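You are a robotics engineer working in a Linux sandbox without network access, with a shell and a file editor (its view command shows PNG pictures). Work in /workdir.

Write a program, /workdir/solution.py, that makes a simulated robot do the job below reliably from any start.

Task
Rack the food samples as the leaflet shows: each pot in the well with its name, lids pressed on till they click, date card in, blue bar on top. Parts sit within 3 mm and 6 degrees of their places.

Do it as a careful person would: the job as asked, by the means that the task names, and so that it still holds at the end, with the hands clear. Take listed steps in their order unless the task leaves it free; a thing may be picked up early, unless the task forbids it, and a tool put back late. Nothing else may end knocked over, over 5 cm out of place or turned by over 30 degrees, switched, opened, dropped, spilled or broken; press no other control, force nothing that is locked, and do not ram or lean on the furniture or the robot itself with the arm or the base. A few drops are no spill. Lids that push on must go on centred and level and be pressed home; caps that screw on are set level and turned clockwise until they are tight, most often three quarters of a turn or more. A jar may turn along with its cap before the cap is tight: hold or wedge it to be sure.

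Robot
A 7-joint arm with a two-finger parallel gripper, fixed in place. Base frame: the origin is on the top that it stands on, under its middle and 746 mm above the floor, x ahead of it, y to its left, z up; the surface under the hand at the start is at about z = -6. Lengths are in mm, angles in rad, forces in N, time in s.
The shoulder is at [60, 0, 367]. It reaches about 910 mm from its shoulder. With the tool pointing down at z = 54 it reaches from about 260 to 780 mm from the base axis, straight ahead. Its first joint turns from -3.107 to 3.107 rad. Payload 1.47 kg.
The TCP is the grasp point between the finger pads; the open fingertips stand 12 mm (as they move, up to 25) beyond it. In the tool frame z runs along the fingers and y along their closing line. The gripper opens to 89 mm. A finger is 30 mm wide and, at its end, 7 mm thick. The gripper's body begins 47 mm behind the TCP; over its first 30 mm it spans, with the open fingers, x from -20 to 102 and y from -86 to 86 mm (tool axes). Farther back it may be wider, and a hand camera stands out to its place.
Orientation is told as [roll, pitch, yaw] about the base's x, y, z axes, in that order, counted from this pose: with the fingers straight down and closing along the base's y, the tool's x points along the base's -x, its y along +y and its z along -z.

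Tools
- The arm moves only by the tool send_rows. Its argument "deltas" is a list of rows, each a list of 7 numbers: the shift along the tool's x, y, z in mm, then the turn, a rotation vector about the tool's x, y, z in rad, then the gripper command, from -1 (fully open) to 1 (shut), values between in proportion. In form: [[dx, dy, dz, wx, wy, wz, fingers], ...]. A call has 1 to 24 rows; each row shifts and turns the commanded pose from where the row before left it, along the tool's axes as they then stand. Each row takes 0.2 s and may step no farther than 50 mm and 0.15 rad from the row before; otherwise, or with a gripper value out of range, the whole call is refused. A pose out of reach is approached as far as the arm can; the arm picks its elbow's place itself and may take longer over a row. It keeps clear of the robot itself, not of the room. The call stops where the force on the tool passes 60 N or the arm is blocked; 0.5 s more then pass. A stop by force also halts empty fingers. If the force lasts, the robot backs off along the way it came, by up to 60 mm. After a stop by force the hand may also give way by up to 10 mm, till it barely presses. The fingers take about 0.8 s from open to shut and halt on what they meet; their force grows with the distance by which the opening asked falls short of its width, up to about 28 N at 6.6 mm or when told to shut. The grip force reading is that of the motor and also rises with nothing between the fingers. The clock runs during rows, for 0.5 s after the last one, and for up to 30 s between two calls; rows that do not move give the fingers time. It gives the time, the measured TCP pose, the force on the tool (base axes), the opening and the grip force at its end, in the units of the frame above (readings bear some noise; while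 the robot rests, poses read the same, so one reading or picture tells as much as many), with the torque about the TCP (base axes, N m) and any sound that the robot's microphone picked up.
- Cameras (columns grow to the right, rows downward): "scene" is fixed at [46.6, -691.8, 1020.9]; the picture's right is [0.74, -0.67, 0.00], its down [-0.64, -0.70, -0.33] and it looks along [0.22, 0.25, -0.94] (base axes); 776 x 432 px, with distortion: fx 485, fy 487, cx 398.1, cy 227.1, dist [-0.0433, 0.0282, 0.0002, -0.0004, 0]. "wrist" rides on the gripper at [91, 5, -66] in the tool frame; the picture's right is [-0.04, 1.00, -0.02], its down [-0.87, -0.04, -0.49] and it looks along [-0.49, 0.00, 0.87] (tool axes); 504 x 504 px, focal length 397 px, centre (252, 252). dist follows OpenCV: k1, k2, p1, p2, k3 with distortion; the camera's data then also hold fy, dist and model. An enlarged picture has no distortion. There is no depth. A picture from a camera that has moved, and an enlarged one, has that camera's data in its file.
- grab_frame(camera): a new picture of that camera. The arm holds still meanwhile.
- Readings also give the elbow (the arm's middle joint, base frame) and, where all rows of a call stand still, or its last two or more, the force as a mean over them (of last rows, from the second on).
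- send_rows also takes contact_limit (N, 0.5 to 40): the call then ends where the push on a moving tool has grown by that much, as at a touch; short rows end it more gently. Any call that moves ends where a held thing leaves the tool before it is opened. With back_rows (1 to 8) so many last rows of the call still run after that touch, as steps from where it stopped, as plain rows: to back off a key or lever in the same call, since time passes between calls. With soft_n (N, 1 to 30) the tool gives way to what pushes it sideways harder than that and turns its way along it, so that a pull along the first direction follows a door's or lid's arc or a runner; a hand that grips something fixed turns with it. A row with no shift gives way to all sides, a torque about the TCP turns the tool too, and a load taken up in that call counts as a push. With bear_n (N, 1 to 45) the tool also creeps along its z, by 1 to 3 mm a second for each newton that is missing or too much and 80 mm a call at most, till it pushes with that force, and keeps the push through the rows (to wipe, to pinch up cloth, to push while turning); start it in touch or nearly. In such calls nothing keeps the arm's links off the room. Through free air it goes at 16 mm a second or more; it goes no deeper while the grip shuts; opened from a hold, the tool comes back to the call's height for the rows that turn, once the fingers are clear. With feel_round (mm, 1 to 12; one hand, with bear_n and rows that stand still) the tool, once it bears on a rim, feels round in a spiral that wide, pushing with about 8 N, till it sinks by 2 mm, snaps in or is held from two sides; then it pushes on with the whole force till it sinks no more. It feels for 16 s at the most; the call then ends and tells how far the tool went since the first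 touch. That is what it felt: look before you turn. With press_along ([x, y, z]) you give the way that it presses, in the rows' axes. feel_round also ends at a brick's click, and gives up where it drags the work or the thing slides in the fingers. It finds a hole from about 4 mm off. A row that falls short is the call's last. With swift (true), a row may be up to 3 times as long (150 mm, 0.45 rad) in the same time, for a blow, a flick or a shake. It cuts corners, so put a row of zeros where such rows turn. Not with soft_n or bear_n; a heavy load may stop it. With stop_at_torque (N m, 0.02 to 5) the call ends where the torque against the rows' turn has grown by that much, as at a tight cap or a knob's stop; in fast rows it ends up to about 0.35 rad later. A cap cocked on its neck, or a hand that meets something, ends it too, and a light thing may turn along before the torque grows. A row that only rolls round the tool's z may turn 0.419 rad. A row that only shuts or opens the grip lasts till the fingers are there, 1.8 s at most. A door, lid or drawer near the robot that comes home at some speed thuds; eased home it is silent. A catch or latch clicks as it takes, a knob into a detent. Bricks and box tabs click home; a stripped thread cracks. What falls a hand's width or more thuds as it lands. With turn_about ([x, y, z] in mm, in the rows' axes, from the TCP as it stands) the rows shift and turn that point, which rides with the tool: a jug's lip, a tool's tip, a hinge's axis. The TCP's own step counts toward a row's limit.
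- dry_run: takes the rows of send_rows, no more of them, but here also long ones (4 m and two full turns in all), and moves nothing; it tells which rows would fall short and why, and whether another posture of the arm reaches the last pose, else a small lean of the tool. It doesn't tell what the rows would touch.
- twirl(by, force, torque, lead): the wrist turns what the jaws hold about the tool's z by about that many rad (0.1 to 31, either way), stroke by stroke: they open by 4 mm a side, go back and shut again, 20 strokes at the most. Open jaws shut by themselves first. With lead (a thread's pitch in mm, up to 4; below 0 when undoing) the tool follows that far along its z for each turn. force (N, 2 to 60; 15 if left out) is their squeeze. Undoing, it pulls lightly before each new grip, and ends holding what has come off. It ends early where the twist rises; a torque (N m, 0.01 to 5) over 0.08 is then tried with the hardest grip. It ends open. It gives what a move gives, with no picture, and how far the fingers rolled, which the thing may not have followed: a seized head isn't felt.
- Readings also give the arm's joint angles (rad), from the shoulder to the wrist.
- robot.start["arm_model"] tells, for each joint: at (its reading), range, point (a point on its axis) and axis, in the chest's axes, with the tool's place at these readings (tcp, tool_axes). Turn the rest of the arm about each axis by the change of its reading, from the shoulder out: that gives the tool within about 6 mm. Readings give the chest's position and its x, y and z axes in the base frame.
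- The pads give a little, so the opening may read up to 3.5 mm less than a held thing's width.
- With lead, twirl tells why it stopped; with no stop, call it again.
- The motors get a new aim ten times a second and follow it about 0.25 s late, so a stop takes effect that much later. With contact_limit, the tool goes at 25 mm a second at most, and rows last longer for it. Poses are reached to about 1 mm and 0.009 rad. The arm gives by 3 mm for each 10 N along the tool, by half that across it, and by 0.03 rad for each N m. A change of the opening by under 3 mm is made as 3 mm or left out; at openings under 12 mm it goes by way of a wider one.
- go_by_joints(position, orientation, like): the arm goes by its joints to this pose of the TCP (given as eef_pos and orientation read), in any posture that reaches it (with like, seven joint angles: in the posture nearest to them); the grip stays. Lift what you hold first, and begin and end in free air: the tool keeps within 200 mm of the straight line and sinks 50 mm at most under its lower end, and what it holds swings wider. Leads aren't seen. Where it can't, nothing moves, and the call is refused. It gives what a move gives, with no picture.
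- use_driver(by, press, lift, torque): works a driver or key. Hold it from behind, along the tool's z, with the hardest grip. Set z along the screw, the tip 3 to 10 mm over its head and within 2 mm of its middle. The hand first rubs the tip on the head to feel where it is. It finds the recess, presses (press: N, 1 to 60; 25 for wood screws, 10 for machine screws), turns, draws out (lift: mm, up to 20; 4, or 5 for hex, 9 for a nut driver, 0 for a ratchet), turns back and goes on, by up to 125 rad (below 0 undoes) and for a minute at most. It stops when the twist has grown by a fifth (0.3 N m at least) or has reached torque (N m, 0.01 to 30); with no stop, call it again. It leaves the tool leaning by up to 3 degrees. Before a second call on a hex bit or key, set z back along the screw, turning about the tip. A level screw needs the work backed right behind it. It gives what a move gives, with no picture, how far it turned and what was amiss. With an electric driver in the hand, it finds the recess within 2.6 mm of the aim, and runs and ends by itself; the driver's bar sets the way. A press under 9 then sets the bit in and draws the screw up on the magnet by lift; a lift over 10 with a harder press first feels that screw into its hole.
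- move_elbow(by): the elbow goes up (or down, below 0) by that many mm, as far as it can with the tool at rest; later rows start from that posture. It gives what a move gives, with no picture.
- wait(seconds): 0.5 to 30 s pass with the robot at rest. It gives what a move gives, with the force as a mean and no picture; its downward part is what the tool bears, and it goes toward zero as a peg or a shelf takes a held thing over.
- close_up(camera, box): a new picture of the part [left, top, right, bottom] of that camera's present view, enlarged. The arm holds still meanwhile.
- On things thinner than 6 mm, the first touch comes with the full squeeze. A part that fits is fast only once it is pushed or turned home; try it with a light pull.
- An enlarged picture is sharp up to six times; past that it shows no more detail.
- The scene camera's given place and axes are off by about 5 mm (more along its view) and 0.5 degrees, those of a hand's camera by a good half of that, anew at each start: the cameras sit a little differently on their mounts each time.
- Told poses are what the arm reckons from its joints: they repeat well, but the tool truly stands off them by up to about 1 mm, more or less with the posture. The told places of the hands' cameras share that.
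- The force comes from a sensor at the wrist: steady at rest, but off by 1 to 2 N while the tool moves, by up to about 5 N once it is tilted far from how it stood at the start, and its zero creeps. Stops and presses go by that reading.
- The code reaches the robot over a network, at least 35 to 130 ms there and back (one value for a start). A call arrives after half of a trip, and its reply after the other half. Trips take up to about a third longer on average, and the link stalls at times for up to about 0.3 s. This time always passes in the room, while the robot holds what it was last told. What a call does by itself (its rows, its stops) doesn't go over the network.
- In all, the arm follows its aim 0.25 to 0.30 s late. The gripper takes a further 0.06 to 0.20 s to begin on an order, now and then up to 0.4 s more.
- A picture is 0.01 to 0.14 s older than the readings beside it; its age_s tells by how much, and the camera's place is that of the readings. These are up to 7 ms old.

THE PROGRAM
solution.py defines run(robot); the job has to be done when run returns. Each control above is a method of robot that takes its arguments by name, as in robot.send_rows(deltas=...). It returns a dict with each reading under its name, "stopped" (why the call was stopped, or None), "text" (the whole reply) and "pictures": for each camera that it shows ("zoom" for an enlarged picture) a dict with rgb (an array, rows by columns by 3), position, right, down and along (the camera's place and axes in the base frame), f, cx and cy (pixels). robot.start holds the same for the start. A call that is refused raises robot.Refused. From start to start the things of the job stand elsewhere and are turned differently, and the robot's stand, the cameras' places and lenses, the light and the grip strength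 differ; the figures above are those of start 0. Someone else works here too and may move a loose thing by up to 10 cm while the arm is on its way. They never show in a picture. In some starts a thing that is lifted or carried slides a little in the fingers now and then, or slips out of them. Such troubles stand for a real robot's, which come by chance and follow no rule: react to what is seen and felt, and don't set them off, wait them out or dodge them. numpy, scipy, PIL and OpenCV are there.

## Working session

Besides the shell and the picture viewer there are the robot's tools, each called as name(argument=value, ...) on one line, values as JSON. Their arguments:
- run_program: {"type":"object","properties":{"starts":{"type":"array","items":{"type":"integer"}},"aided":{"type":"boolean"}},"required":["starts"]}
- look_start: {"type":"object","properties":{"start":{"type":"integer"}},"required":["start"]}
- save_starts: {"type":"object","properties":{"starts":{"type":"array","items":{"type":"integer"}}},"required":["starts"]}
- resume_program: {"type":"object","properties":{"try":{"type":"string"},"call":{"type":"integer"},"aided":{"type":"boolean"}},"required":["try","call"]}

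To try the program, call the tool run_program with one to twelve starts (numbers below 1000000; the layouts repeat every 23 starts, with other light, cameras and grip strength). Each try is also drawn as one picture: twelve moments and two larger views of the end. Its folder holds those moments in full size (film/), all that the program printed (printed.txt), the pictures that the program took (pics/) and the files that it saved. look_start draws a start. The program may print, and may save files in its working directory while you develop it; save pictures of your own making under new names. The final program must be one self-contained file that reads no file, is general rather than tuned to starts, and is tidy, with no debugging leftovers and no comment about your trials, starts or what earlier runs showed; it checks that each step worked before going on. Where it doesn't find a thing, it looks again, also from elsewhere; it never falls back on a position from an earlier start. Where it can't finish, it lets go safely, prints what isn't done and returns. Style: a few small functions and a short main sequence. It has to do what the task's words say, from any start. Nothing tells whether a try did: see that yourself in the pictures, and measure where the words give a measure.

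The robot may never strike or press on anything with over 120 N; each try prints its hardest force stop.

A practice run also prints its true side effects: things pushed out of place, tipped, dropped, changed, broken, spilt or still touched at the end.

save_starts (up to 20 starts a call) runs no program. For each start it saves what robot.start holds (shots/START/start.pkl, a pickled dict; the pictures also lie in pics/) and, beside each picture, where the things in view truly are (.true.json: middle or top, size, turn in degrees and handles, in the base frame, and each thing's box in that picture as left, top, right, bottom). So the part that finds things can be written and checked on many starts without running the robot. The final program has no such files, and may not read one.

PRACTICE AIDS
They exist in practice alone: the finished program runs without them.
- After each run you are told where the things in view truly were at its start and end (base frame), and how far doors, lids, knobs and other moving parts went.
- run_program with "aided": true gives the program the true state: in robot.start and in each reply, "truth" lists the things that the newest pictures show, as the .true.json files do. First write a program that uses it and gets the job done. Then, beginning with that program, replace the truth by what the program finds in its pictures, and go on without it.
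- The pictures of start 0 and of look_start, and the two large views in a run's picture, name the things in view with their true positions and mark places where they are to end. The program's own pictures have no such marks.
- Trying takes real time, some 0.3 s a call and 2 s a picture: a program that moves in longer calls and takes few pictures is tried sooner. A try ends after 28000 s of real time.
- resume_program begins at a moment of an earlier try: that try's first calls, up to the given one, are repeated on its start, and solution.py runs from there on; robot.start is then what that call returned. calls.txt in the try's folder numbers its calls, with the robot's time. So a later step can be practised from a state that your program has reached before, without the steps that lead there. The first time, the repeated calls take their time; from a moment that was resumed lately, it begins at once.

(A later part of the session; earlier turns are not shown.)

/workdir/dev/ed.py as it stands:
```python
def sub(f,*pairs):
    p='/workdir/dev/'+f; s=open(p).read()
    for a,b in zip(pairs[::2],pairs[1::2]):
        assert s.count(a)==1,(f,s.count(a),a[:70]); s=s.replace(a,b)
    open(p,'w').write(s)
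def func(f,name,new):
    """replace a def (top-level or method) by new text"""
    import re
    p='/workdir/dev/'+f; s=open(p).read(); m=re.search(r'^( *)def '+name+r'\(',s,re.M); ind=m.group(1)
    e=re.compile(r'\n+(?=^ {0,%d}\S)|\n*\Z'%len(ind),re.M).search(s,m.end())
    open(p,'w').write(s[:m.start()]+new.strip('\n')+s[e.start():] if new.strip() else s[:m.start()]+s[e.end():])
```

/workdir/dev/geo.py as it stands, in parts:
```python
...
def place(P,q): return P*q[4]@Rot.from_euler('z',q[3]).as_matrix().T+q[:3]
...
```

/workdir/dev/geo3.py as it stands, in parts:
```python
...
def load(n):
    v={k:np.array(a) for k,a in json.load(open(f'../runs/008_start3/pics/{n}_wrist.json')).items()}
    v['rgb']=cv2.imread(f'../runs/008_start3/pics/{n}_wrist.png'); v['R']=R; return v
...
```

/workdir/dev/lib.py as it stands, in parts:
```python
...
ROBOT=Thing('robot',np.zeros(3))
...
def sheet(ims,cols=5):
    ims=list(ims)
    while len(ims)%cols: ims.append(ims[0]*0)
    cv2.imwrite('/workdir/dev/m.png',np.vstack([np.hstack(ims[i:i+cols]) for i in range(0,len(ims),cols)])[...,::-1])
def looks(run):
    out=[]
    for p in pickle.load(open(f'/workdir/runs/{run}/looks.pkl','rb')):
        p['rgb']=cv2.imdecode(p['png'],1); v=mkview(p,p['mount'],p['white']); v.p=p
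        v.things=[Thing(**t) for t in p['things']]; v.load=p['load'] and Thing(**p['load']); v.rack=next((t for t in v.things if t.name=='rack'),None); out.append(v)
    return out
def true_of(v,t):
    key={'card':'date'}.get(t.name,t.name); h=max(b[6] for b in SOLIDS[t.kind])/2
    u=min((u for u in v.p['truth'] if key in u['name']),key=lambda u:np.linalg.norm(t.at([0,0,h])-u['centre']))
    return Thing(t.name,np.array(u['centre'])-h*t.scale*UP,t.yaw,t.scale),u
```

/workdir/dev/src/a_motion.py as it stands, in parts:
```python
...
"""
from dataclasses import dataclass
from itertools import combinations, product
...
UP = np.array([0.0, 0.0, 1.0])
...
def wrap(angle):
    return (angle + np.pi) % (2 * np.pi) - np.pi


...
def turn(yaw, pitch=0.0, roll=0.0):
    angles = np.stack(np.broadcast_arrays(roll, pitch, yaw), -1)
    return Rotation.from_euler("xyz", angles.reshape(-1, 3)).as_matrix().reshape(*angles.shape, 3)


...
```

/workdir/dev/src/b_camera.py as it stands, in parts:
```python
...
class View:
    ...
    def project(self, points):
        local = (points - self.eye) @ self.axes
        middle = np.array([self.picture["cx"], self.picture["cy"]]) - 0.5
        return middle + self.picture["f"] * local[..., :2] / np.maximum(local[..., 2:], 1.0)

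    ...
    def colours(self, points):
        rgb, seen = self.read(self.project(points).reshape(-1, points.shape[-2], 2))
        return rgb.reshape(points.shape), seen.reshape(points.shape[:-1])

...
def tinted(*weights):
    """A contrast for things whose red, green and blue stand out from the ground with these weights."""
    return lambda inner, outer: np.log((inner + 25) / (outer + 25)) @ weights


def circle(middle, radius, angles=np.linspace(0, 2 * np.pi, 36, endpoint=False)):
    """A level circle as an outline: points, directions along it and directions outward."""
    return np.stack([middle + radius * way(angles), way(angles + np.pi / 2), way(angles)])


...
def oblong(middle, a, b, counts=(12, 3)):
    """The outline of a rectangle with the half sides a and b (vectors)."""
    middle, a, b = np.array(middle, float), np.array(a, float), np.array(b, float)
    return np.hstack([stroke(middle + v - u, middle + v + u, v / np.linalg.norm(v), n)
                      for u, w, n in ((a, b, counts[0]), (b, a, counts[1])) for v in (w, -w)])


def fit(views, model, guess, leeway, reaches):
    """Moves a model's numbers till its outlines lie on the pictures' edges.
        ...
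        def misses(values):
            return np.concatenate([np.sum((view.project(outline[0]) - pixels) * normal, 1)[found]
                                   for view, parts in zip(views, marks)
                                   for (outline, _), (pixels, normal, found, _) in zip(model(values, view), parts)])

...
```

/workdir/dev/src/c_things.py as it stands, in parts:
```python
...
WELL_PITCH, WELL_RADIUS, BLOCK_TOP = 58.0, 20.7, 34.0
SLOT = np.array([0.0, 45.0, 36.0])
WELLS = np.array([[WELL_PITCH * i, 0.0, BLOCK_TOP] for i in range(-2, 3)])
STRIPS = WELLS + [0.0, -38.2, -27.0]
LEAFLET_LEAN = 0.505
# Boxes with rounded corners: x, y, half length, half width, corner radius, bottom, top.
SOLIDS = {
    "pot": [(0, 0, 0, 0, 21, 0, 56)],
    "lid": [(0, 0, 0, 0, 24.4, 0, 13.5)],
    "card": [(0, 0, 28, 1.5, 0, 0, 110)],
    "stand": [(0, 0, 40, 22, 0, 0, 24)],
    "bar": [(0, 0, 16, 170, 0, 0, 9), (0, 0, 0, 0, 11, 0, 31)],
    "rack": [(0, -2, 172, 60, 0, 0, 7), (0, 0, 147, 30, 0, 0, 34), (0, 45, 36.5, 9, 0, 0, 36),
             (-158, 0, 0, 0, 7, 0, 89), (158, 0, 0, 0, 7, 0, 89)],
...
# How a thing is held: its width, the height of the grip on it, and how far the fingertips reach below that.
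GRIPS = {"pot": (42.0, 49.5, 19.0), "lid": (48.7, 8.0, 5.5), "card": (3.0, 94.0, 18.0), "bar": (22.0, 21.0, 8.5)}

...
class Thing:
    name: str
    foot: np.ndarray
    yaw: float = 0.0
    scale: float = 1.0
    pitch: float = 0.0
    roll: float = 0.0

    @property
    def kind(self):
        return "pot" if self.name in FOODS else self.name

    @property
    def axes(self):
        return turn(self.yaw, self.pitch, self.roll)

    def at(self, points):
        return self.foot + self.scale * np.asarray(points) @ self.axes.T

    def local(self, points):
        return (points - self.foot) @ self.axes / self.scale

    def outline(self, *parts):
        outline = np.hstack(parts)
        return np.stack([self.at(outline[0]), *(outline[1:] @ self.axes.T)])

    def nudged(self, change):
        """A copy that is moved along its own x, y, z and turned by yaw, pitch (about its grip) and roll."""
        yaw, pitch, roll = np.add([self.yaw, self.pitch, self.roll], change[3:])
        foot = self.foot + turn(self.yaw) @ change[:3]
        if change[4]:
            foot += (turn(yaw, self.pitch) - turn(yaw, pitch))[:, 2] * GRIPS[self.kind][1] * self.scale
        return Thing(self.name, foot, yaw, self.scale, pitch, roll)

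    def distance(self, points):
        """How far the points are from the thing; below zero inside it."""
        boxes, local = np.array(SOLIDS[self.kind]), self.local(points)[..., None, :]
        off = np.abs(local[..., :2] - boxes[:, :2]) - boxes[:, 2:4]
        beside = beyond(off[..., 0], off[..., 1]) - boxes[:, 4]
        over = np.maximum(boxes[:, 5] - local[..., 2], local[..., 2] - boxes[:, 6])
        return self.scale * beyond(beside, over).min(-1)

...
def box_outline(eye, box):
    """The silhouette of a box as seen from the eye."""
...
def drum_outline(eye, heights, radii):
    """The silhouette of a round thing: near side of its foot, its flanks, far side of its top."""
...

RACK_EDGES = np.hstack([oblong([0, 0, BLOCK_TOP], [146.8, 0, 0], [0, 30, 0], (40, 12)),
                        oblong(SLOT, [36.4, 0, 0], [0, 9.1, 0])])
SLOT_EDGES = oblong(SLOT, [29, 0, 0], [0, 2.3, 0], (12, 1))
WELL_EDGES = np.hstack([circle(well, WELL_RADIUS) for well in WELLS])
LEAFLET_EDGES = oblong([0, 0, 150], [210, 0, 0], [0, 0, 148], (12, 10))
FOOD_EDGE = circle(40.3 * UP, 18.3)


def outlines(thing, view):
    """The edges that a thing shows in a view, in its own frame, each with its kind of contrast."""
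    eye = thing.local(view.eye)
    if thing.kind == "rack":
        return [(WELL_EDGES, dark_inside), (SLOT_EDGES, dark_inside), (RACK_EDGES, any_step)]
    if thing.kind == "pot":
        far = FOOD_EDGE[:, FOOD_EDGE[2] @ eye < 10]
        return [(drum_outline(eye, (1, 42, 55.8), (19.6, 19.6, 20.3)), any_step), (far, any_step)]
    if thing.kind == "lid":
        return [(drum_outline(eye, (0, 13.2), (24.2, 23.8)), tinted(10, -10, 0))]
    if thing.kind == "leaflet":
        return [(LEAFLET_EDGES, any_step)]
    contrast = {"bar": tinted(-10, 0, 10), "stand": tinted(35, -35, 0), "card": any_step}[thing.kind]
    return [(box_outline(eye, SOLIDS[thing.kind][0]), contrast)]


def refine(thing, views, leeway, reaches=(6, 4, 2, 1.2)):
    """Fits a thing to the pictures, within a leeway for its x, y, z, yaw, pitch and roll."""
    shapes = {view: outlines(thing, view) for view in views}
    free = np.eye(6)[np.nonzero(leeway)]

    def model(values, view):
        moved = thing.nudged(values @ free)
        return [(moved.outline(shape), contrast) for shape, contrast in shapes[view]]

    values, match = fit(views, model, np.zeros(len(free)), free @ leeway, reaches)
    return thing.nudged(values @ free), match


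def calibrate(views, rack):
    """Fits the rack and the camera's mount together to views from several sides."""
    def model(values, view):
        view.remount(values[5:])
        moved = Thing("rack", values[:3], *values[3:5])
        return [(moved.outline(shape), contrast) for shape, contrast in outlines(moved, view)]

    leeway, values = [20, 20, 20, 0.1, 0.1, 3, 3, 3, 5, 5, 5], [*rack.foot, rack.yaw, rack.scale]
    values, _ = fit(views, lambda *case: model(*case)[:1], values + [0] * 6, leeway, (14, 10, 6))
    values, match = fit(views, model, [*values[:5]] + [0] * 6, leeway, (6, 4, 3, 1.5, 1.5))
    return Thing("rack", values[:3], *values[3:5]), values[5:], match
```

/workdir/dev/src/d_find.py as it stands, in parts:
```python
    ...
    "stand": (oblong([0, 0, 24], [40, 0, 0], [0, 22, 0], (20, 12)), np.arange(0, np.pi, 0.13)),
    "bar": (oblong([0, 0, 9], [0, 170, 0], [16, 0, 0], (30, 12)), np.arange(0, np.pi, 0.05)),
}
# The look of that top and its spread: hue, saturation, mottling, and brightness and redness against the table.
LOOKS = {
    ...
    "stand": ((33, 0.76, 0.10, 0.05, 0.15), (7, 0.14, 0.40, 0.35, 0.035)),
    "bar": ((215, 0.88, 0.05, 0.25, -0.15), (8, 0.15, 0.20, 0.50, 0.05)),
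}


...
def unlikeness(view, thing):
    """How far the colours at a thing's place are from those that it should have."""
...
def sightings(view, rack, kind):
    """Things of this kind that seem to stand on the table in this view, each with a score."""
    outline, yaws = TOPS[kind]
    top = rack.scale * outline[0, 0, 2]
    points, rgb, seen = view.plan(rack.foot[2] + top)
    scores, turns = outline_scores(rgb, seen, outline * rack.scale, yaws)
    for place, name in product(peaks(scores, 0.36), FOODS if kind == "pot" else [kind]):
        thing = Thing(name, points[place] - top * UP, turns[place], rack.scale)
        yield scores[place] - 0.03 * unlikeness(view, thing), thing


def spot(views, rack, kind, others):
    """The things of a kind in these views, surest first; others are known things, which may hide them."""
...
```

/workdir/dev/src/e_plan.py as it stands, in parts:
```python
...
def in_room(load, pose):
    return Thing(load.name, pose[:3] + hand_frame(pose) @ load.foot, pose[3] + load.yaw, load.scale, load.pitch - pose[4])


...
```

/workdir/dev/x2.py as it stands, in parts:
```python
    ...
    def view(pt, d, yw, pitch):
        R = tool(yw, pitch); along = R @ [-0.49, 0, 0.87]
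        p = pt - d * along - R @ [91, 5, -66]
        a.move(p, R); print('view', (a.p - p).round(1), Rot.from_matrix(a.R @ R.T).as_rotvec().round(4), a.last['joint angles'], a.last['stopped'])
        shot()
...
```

```bash
cd /workdir/dev; cat > e1.py <<'E'
from ed import *
f='src/a_motion.py'
sub(f,'from dataclasses import dataclass','from dataclasses import dataclass, field, replace')
f='src/c_things.py'
sub(f,'STRIPS = WELLS + [0.0, -38.2, -27.0]','STRIPS = WELLS + [0.0, -38.5, -26.5]',
'(0, 0, 0, 0, 11, 0, 31)','(0, 0, 0, 0, 12, 0, 31)','"bar": (22.0, 21.0, 8.5)','"bar": (24.0, 21.0, 8.5)',
'(0, -2, 172, 60, 0, 0, 7)','(0, -2, 172, 60, 0, 0, 6)',
'''    roll: float = 0.0

''','''    roll: float = 0.0
    contents: list = field(default_factory=list)

''',
'''                        oblong(SLOT, [36.4, 0, 0], [0, 9.1, 0])])
''','''                        oblong(SLOT, [36.4, 0, 0], [0, 9.1, 0])])
PLATE_EDGES = np.hstack([oblong([0, -1.5, 5.8], [172, 0, 0], [0, 59.6, 0], (30, 10)),
                         *[oblong(strip, [26.5, 0, 0], [0, 3.3, 0], (3, 2)) for strip in STRIPS]])
''','[0, 2.3, 0], (12, 1))','[0, 2.3, 0], (12, 3))',
'''        return [(WELL_EDGES, dark_inside), (SLOT_EDGES, dark_inside), (RACK_EDGES, any_step)]''',
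'''        return [(WELL_EDGES, dark_inside), (SLOT_EDGES, dark_inside), (RACK_EDGES, any_step), (PLATE_EDGES, any_step)]''',
'''    contrast = {"bar": tinted(-10, 0, 10), "stand": tinted(35, -35, 0), "card": any_step}[thing.kind]
    return [(box_outline(eye, SOLIDS[thing.kind][0]), contrast)]
''','''    box = box_outline(eye, SOLIDS[thing.kind][0])
    if thing.kind == "bar":
        return [(box, tinted(-10, 0, 10)), (drum_outline(eye, (9, 30.5), (12, 11.6)), any_step)]
    return [(box, tinted(35, -35, 0) if thing.kind == "stand" else any_step)]


def in_sight(points, view, others):
    """Which points no other thing hides from the camera."""
    rays = points + np.geomspace(0.025, 0.7, 30)[:, None, None] * (view.eye - points)
    return np.all([np.ones(len(points))] + [other.distance(rays).min(0) > 1 for other in others], 0)
''',
'''values, match = fit(views, model, [*values[:5]]''','''values, match = fit(views, lambda *case: model(*case)[:3], [*values[:5]]''')
func(f,'nudged','''
    def nudged(self, change):
        """A copy that is moved along its own x, y, z and turned by yaw, pitch and roll."""
        yaw, pitch, roll = np.add([self.yaw, self.pitch, self.roll], change[3:])
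        return Thing(self.name, self.foot + turn(self.yaw) @ change[:3], yaw, self.scale, pitch, roll)

    def contents_at(self, place):
        """Where its contents are if it stands at that place."""
        return [replace(part, foot=place.at(self.local(part.foot)), yaw=part.yaw + place.yaw - self.yaw)
                for part in self.contents]

    def settle(self, place):
        for part, moved in zip(self.contents + [self], self.contents_at(place) + [place]):
            part.foot, part.yaw = moved.foot, moved.yaw
''')
sub(f,'''def refine(thing, views, leeway, reaches=(6, 4, 2, 1.2)):
    """Fits a thing to the pictures, within a leeway for its x, y, z, yaw, pitch and roll."""
    shapes = {view: outlines(thing, view) for view in views}
''','''def refine(thing, views, leeway, reaches=(6, 4, 2, 1.2), hiding=()):
    """Fits a thing to the pictures, within a leeway for its x, y, z, yaw, pitch and roll."""
    shapes = {view: [(shape[:, seen], contrast) for shape, contrast in outlines(thing, view)
                     if (seen := in_sight(thing.at(shape[0]), view, hiding)).any()] for view in views}
''')
f='src/b_camera.py'
sub(f,'''            return np.concatenate([np.sum(''','''            return np.concatenate([[]] + [np.sum(''',
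'''                                   for view, parts in zip(views, marks)
                                   for (outline''','''                                          for view, parts in zip(views, marks)
                                          for (outline''')
E
python3 e1.py; cat > t4.py <<'E'
from lib import *
ims=[]
for run in ('015_start7','015_start21','015_start6'):
    L=looks(run); out=[]
    for v in L:
        if v.load:
            rack=v.rack; hid=[t for t in v.things if rack.distance(t.foot)<30]+[in_room(v.load,v.p['pose'])]
            f,m=refine(rack,[v],(3,3,0,.02,0,0),(5,3,1.5,1),hid)
            f2,m2=refine(rack.nudged([25,12,0,.1,0,0]),[v],(3,3,0,.02,0,0),(5,3,1.5,1),hid)
            f3,m3=refine(rack.nudged([20,0,0,0,0,0]),[v],(3,3,0,.02,0,0),(5,3,1.5,1),hid)
            u=[u for u in v.p['truth'] if 'rack' in u['name']][0]
            out.append(f"{v.load.name[:3]} {rack.local(f.foot)[:2].round(1)} {np.degrees(f.yaw-rack.yaw):.2f} m{m:.2f}/{m2:.2f}/{m3:.2f} T{(rack.local(u['centre'])[:2]+[0,1.5]).round(1)}")
    print(run,*out,sep='\n')
    for v in L:
        if v.tag=='recognise' and 42<v.p['opening']<46:
            bar,u=true_of(v,[t for t in v.things if t.name=='bar'][0])
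            r=[refine(bar.nudged([2,dy,0,0,0,0]),[v],(8,8,0,.1,0,0)) for dy in (-5,3,15,40)]
            print('bar',[(round(bar.local(t.foot)[1],1).item(),round(m,2).item()) for t,m in r]); ims.append(1)
            if len(ims)%3==0: break
E
python3 t4.py
```

```text
015_start7
ste [ 1.5 -0.1] -0.11 m0.94/0.28/0.55 T[ 0.4 -0.3]
ric [ 0.8 -0.5] -0.06 m0.94/0.29/0.60 T[ 0.4 -0.3]
pea [ 0.7 -0.6] -0.17 m0.94/0.24/0.60 T[ 0.4 -0.3]
bee [ 0.5 -0.7] 0.05 m0.94/0.30/0.58 T[ 0.4 -0.3]
cus [-0.5 -1. ] -0.07 m0.96/0.28/0.58 T[ 0.4 -0.3]
lid [ 2.  -0.1] 0.04 m0.94/0.37/0.68 T[ 0.4 -0.3]
lid [ 0.6 -0.1] -0.13 m0.95/0.37/0.74 T[ 0.4 -0.3]
lid [ 1.  -0.3] -0.11 m0.92/0.30/0.73 T[ 0.4 -0.3]
lid [ 0.  -0.8] 0.07 m0.94/0.38/0.70 T[ 0.4 -0.3]
lid [-0.4 -0.7] -0.17 m0.87/0.43/0.68 T[ 0.4 -0.3]
car [-0.1 -0.9] 0.22 m0.84/0.46/0.68 T[ 0.4 -0.3]
car [ 0.5 -0.9] 0.16 m0.91/0.49/0.71 T[ 0.4 -0.3]
car [ 0.8 -0.8] 0.18 m0.89/0.47/0.73 T[ 0.4 -0.3]
bar [2.  0.2] 0.14 m0.70/0.40/0.65 T[ 0.4 -0.3]
bar [(-0.0, 0.59), (0.0, 0.55), (14.5, 0.59), (42.5, 0.62)]
015_start21
ste [0.3 0.2] 0.11 m0.99/0.51/0.52 T[ 1.1 -0. ]
ric [ 0.2 -0.1] 0.04 m0.98/0.22/0.66 T[ 1.1 -0. ]
pea [0.2 0. ] -0.00 m0.99/0.24/0.62 T[ 1.1 -0. ]
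bee [0.5 0.3] -0.01 m0.98/0.22/0.61 T[ 1.1 -0. ]
cus [0.2 0.2] -0.06 m0.97/0.29/0.62 T[ 1.1 -0. ]
lid [ 0.7 -0.3] 0.08 m0.96/0.66/0.66 T[ 1.1 -0. ]
lid [-0.1 -0.1] 0.02 m0.95/0.23/0.72 T[ 1.1 -0. ]
lid [0.4 0.1] 0.01 m0.97/0.26/0.75 T[ 1.1 -0. ]
lid [0.6 0. ] 0.05 m0.92/0.34/0.76 T[ 1.1 -0. ]
lid [0.3 0.3] -0.01 m0.94/0.32/0.60 T[ 1.1 -0. ]
car [-4.1 -1.2] -0.26 m0.87/0.43/0.79 T[ 4.3 -0.8]
bar [(-1.4, 0.75), (-1.4, 0.74), (12.6, 0.68), (37.3, 0.65)]
bar [(-1.6, 0.76), (-1.8, 0.75), (16.0, 0.71), (39.2, 0.63)]
015_start6
ste [ 0.5 -0. ] 0.16 m0.96/0.49/0.53 T[-1.  -1.2]
ric [0.3 0. ] 0.07 m0.95/0.23/0.61 T[-1.  -1.2]
pea [-0.2 -0.1] 0.03 m0.97/0.24/0.62 T[-1.  -1.2]
bee [-0.3 -0.1] 0.04 m0.94/0.28/0.60 T[-1.  -1.2]
cus [-0.9  0.2] 0.10 m0.96/0.27/0.59 T[-1.  -1.2]
lid [ 0.1 -0.1] 0.17 m0.90/0.74/0.71 T[-1.  -1.2]
lid [-0.2  0.1] 0.05 m0.90/0.31/0.74 T[-1.  -1.2]
lid [-0.  0.] 0.02 m0.96/0.28/0.74 T[-1.  -1.2]
lid [0.7 0.3] 0.10 m0.85/0.36/0.73 T[-1.1 -0.2]
lid [-0.7  0.2] 0.02 m0.93/0.34/0.66 T[-1.1 -0.2]
car [-0.2 -0.1] 0.12 m0.91/0.46/0.77 T[-1.1 -0.2]
bar [(-0.0, 0.81), (0.1, 0.79), (16.7, 0.81), (38.0, 0.77)]
bar [(-0.7, 0.71), (-0.0, 0.73), (14.4, 0.78), (39.6, 0.8)]
bar [(-0.3, 0.75), (-0.3, 0.76), (15.2, 0.81), (39.9, 0.78)]
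```

```bash
cd /workdir/dev; cat > e1.py <<'E'
from ed import *
f='src/c_things.py'
sub(f,'''RACK_EDGES = np.hstack([oblong([0, 0, BLOCK_TOP], [146.8, 0, 0], [0, 30, 0], (40, 12)),
                        oblong(SLOT, [36.4, 0, 0], [0, 9.1, 0])])
PLATE_EDGES = np.hstack([oblong([0, -1.5, 5.8], [172, 0, 0], [0, 59.6, 0], (30, 10)),
                         *[oblong(strip, [26.5, 0, 0], [0, 3.3, 0], (3, 2)) for strip in STRIPS]])
''','''BLOCK_EDGES = oblong([0, 0, BLOCK_TOP], [146.8, 0, 0], [0, 30, 0], (40, 12))
HOLDER_EDGES = oblong(SLOT, [36.4, 0, 0], [0, 9.1, 0], (12, 6))
PLATE_EDGES = oblong([0, -1.5, 5.8], [172, 0, 0], [0, 59.6, 0], (30, 14))
STRIP_EDGES = np.hstack([oblong(strip, [26.5, 0, 0], [0, 3.3, 0], (3, 3)) for strip in STRIPS])
''','''(RACK_EDGES, any_step), (PLATE_EDGES, any_step)]''','''(BLOCK_EDGES, any_step),
                (HOLDER_EDGES, dark_inside), (STRIP_EDGES, dark_inside), (PLATE_EDGES, any_step)]''','model(*case)[:3]','model(*case)[:4]')
E
python3 e1.py; sed -i 's/(5,3,1.5,1),hid)/(6,4,2,1.2),hid)/; /^    for v in L:$/{x;s/^/x/;/xx/{x;Q};x}' t4.py; python3 t4.py | grep -v -E "^(ric|bee)"; cat t_rack.py
```

```text
015_start7
ste [ 1.5 -0.2] -0.16 m0.90/0.21/0.49 T[ 0.4 -0.3]
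pea [ 0.7 -0.7] -0.04 m0.83/0.17/0.46 T[ 0.4 -0.3]
cus [-0.5 -1.5] 0.15 m0.90/0.38/0.36 T[ 0.4 -0.3]
lid [ 2.  -0.3] -0.07 m0.84/0.28/0.52 T[ 0.4 -0.3]
lid [ 0.5 -0.1] -0.11 m0.84/0.28/0.57 T[ 0.4 -0.3]
lid [ 0.6 -0.3] -0.08 m0.81/0.20/0.57 T[ 0.4 -0.3]
lid [ 0.1 -0.8] 0.13 m0.89/0.26/0.58 T[ 0.4 -0.3]
lid [-0.4 -0.9] -0.11 m0.87/0.37/0.51 T[ 0.4 -0.3]
car [-0.3 -0.8] 0.48 m0.68/0.27/0.62 T[ 0.4 -0.3]
car [ 0.7 -0.8] 0.20 m0.72/0.36/0.57 T[ 0.4 -0.3]
car [ 0.7 -0.7] 0.18 m0.74/0.34/0.61 T[ 0.4 -0.3]
bar [-0.8  0.2] 0.18 m0.63/0.33/0.55 T[ 0.4 -0.3]
015_start21
ste [0.3 0.1] 0.04 m0.94/0.47/0.51 T[ 1.1 -0. ]
pea [0.2 0. ] 0.03 m0.88/0.16/0.48 T[ 1.1 -0. ]
cus [0.1 0.2] -0.05 m0.92/0.28/0.54 T[ 1.1 -0. ]
lid [ 0.2 -0.3] 0.09 m0.89/0.61/0.59 T[ 1.1 -0. ]
lid [ 0.  -0.1] -0.04 m0.72/0.19/0.50 T[ 1.1 -0. ]
lid [0.4 0.1] 0.01 m0.80/0.17/0.54 T[ 1.1 -0. ]
lid [0.6 0. ] 0.04 m0.93/0.27/0.63 T[ 1.1 -0. ]
lid [0.2 0.3] 0.01 m0.88/0.30/0.47 T[ 1.1 -0. ]
car [-3.9 -1.2] -0.21 m0.72/0.34/0.60 T[ 4.3 -0.8]
015_start6
ste [ 0.5 -0.1] 0.15 m0.92/0.47/0.49 T[-1.  -1.2]
pea [-0.2 -0.1] 0.05 m0.87/0.16/0.51 T[-1.  -1.2]
cus [-0.9  0.2] 0.11 m0.91/0.22/0.54 T[-1.  -1.2]
lid [ 0.  -0.1] 0.19 m0.90/0.70/0.65 T[-1.  -1.2]
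lid [-0.1  0. ] 0.01 m0.86/0.24/0.64 T[-1.  -1.2]
lid [-0.3 -0. ] 0.06 m0.86/0.14/0.61 T[-1.  -1.2]
lid [-0.2  0.3] 0.10 m0.85/0.30/0.61 T[-1.1 -0.2]
lid [-0.7  0.1] 0.07 m0.86/0.26/0.55 T[-1.1 -0.2]
car [-1.3 -0.1] 0.13 m0.80/0.29/0.63 T[-1.1 -0.2]
from lib import *
cal={}
for name,pics,known in datasets():
    t0=time.time(); V=[mkview(p) for p in pics]
    rack=spot_rack(V[0],np.r_[V[0].eye[:2],28]) or spot_rack(V[1],np.r_[V[1].eye[:2],28]); T=[t for t in known if 'rack' in t['name']][0]
    if rack is None: print(name,'none'); continue
    r2,m,q=calibrate([v for v in V if v.tag in('cal','first')],rack)
    e=lambda r:np.r_[turn(r.yaw).T@(r.foot-[*T['centre'][:2],T['foot_top_z'][0]]),np.degrees(wrap(r.yaw-np.radians(T['yaw']))),r.scale*344-T['size'][0]]
    print(name,e(rack).round(0),e(r2).round(1),m.round(1),round(q,2),round(time.time()-t0,1)); cal[name]=(r2.foot,r2.yaw,r2.scale,m)
pickle.dump(cal,open('cal.pkl','wb'))
```

```bash
cd /workdir/dev; cat >> lib.py <<'E'
def draw(v,things,hid=(),k=2,gain=1.4):
    im=cv2.resize(np.clip(v.rgb*gain,0,255).astype(np.uint8),None,fx=k,fy=k,interpolation=cv2.INTER_CUBIC)
    for t,col in zip(things,[(0,255,255),(255,0,255),(255,255,0)]):
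        for sh,_ in outlines(t,v):
            P=t.at(sh[0]); P=P[in_sight(P,v,hid)]
            for p in (v.project(P)+.5)*k-.5: cv2.circle(im,tuple(np.clip(p*4,-9999,9999).round().astype(int).tolist()),7,col,-1,cv2.LINE_AA,2)
    return im
E
cat > t1.py <<'E'
from lib import *
ims=[]
for run,i in (('015_start21',46),('015_start7',44)):
    v=looks(run)[i]; rack=v.rack; hid=[t for t in v.things if rack.distance(t.foot)<30]+[in_room(v.load,v.p['pose'])]
    r=[refine(rack.nudged([dx,0,0,0,0,0]),[v],(3,3,0,.02,0,0),(3,2,1.2),hid) for dx in (-4,0,4)]
    print([(rack.local(f.foot)[:2],m) for f,m in r])
    ims.append(draw(v,[r[0][0],r[2][0]],hid)[:,350:])
sheet(ims,2)
E
python3 t1.py
```

```text
[(array([-3.88, -1.16]), np.float64(0.7377049180327869)), (array([ 2.27, -1.19]), np.float64(0.7218045112781954)), (array([ 3.61, -1.22]), np.float64(0.717391304347826))]
[(array([-6.29, -0.89]), np.float64(0.6645161290322581)), (array([-0.29, -0.86]), np.float64(0.7142857142857143)), (array([ 6.36, -0.62]), np.float64(0.5963855421686747))]
```

View /workdir/dev/m.png

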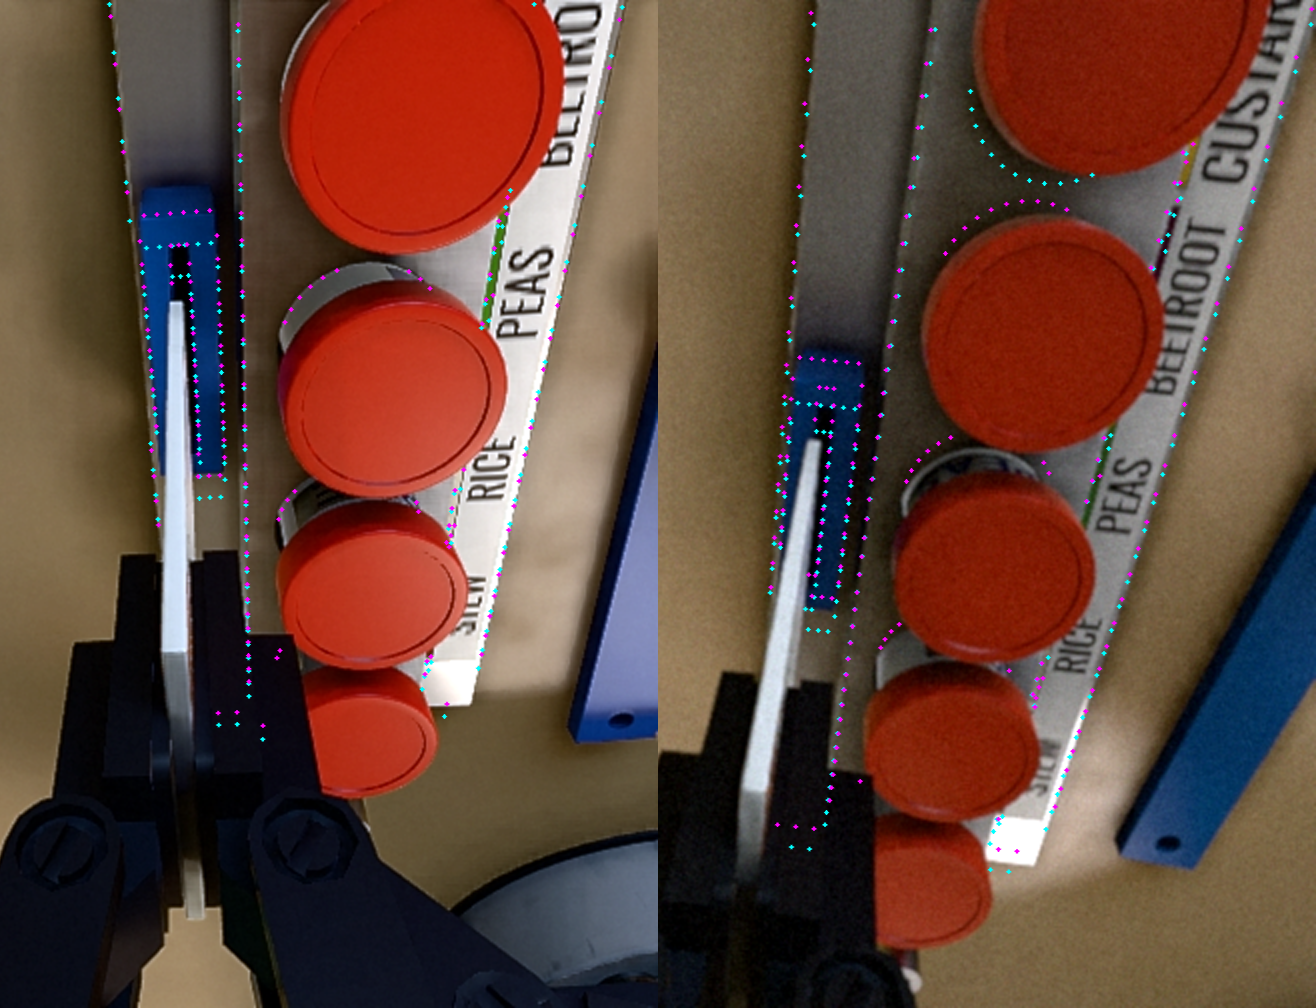

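```bash
cd /workdir/dev; cat > e1.py <<'E'
from ed import *
f='src/c_things.py'
sub(f,'''HOLDER_EDGES = oblong(SLOT, [36.4, 0, 0], [0, 9.1, 0], (12, 6))
''','','''(HOLDER_EDGES, dark_inside), (STRIP_EDGES, dark_inside), (PLATE_EDGES, any_step)]''','''(box_outline(eye, HOLDER), BLUE), (STRIP_EDGES, dark_inside), (PLATE_EDGES, any_step)]''','model(*case)[:4]','model(*case)[:3]',
'(0, 45, 36.5, 9, 0, 0, 36),','HOLDER,','''SOLIDS = {
''','''HOLDER = (0, 45, 36.4, 9, 0, 5.8, 36)
SOLIDS = {
''','tinted(-10, 0, 10)','BLUE','tinted(10, -10, 0)','RED','tinted(35, -35, 0)','WOOD',
'''FOOD_EDGE = circle(40.3 * UP, 18.3)
''','''FOOD_EDGE = circle(40.3 * UP, 18.3)
RED, BLUE, WOOD = tinted(10, -10, 0), tinted(-10, 0, 10), tinted(35, -35, 0)
''')
f='src/d_find.py'
sub(f,'''        yield scores[place] - 0.03 * unlikeness(view, thing), thing
''','''        if view.colours(thing.at(outline[0]))[1].mean() > (0.9 if kind in ("bar", "rack") else 0.5):
            yield scores[place] - 0.03 * unlikeness(view, thing), thing
''','''(30, 12)), np.arange(0, np.pi, 0.05)),
''','''(30, 12)), np.arange(0, np.pi, 0.05)),
    "rack": (PLATE_EDGES, np.arange(0, np.pi, 0.025)),
''','''(8, 0.15, 0.20, 0.50, 0.05)),
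''','''(8, 0.15, 0.20, 0.50, 0.05)),
    "rack": ((0, 0.05, 0.30, 0.00, -0.10), (999, 0.15, 0.50, 0.80, 0.15)),
''')
E
python3 e1.py; python3 t4.py | grep -E "^(0|car|bar)"; cat > t5.py <<'E'
from lib import *
for run in ('015_start7','015_start21','015_start6'):
    L=looks(run)
    for i,v in enumerate(L):
        if v.tag=='look_down' and v.rack and v.colours(v.rack.at(PLATE_EDGES[0]))[1].mean()>.9:
            t0=time.time(); S=spot([v],v.rack,'rack',[ROBOT])
            print(run,i,[(v.rack.local(t.foot)[:2].round(0),round(np.degrees(wrap(t.yaw-v.rack.yaw))),round(t.score,2)) for t in S],round(time.time()-t0,1))
        if v.load and v.load.name=='card':
            h=in_room(v.load,v.p['pose'])
            for dx in (-2,0,2):
                f,m=refine(h.nudged([dx,0,0,0,0,0]),[v],(2,1,0,0,0,.02),(3,2,1)); print('  card',h.local(f.foot),round(f.roll,3),round(m,2),'T',h.local(true_of(v,h)[0].foot).round(1))
E
python3 t5.py
```

```text
015_start7
car [-0.1 -0.9] 0.18 m0.85/0.29/0.56 T[ 0.4 -0.3]
car [-0.3 -0.8] 0.17 m0.86/0.35/0.55 T[ 0.4 -0.3]
car [-0.3 -0.8] 0.18 m0.84/0.39/0.62 T[ 0.4 -0.3]
bar [1.4 0.1] 0.16 m0.60/0.30/0.50 T[ 0.4 -0.3]
015_start21
car [ 2.8 -1.3] -0.21 m0.90/0.32/0.65 T[ 4.3 -0.8]
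015_start6
car [-0.5 -0.2] 0.13 m0.92/0.36/0.65 T[-1.1 -0.2]
015_start7 7 [(array([ 8., -1.]), 179, np.float64(0.75)), (array([  7., -89.]), 179, np.float64(0.57))] 2.3
015_start7 10 [(array([-4., -4.]), -179, np.float64(0.83)), (array([ 17., 347.]), 81, np.float64(0.44)), (array([244., 302.]), 171, np.float64(0.43)), (array([109., 405.]), 175, np.float64(0.41))] 2.2
  card [-1.17 -1.19  0.  ] -0.015 1.0 T [-2.   0.4  1.5]
  card [-1.19 -1.18  0.  ] -0.015 1.0 T [-2.   0.4  1.5]
  card [-1.16 -1.18  0.  ] -0.015 1.0 T [-2.   0.4  1.5]
  card [-2.97 -0.82  0.02] -0.006 1.0 T [-8.6  0.5 -1.2]
  card [-1.36 -0.84  0.01] -0.004 0.97 T [-8.6  0.5 -1.2]
  card [ 0.18 -0.93 -0.  ] -0.004 0.97 T [-8.6  0.5 -1.2]
  card [-1.91 -0.03 -0.01] 0.005 0.83 T [-8.1  0.2 -3.9]
  card [ 0.55 -0.06  0.  ] 0.007 0.83 T [-8.1  0.2 -3.9]
  card [ 2.83 -0.13  0.01] 0.007 0.79 T [-8.1  0.2 -3.9]
015_start21 7 [(array([-1., -3.]), 180, np.float64(0.72)), (array([  13., -156.]), -176, np.float64(0.37))] 2.1
015_start21 8 [(array([-2., -1.]), -179, np.float64(0.72)), (array([  2., -70.]), -178, np.float64(0.42)), (array([  14., -155.]), -176, np.float64(0.39))] 2.5
015_start21 10 [(array([-3., -3.]), 180, np.float64(0.87)), (array([  6., 398.]), -90, np.float64(0.45)), (array([126., 377.]), -90, np.float64(0.39))] 2.0
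  card [-2.04 -0.81  0.  ] -0.01 1.0 T [-0.9 -0.1 -0. ]
  card [-2.01 -0.79  0.  ] -0.01 1.0 T [-0.9 -0.1 -0. ]
  card [ 2.74 -0.9  -0.  ] -0.005 0.93 T [-0.9 -0.1 -0. ]
015_start6 9 [(array([ 1., -2.]), 180, np.float64(0.77)), (array([ -69., -233.]), -84, np.float64(0.36)), (array([ -0., -74.]), 171, np.float64(0.35))] 2.3
015_start6 12 [(array([ 86., 389.]), 171, np.float64(0.46)), (array([ 87., 260.]), 171, np.float64(0.43)), (array([-69.,  -3.]), 180, np.float64(0.42)), (array([-2., 81.]), 180, np.float64(0.36)), (array([-144.,  362.]), -89, np.float64(0.36))] 2.0
  card [-0.6  -0.43 -0.  ] -0.005 1.0 T [-0.6 -0.7  0.1]
  card [-0.6  -0.43 -0.  ] -0.005 1.0 T [-0.6 -0.7  0.1]
  card [-0.55 -0.42 -0.  ] -0.005 1.0 T [-0.6 -0.7  0.1]
```

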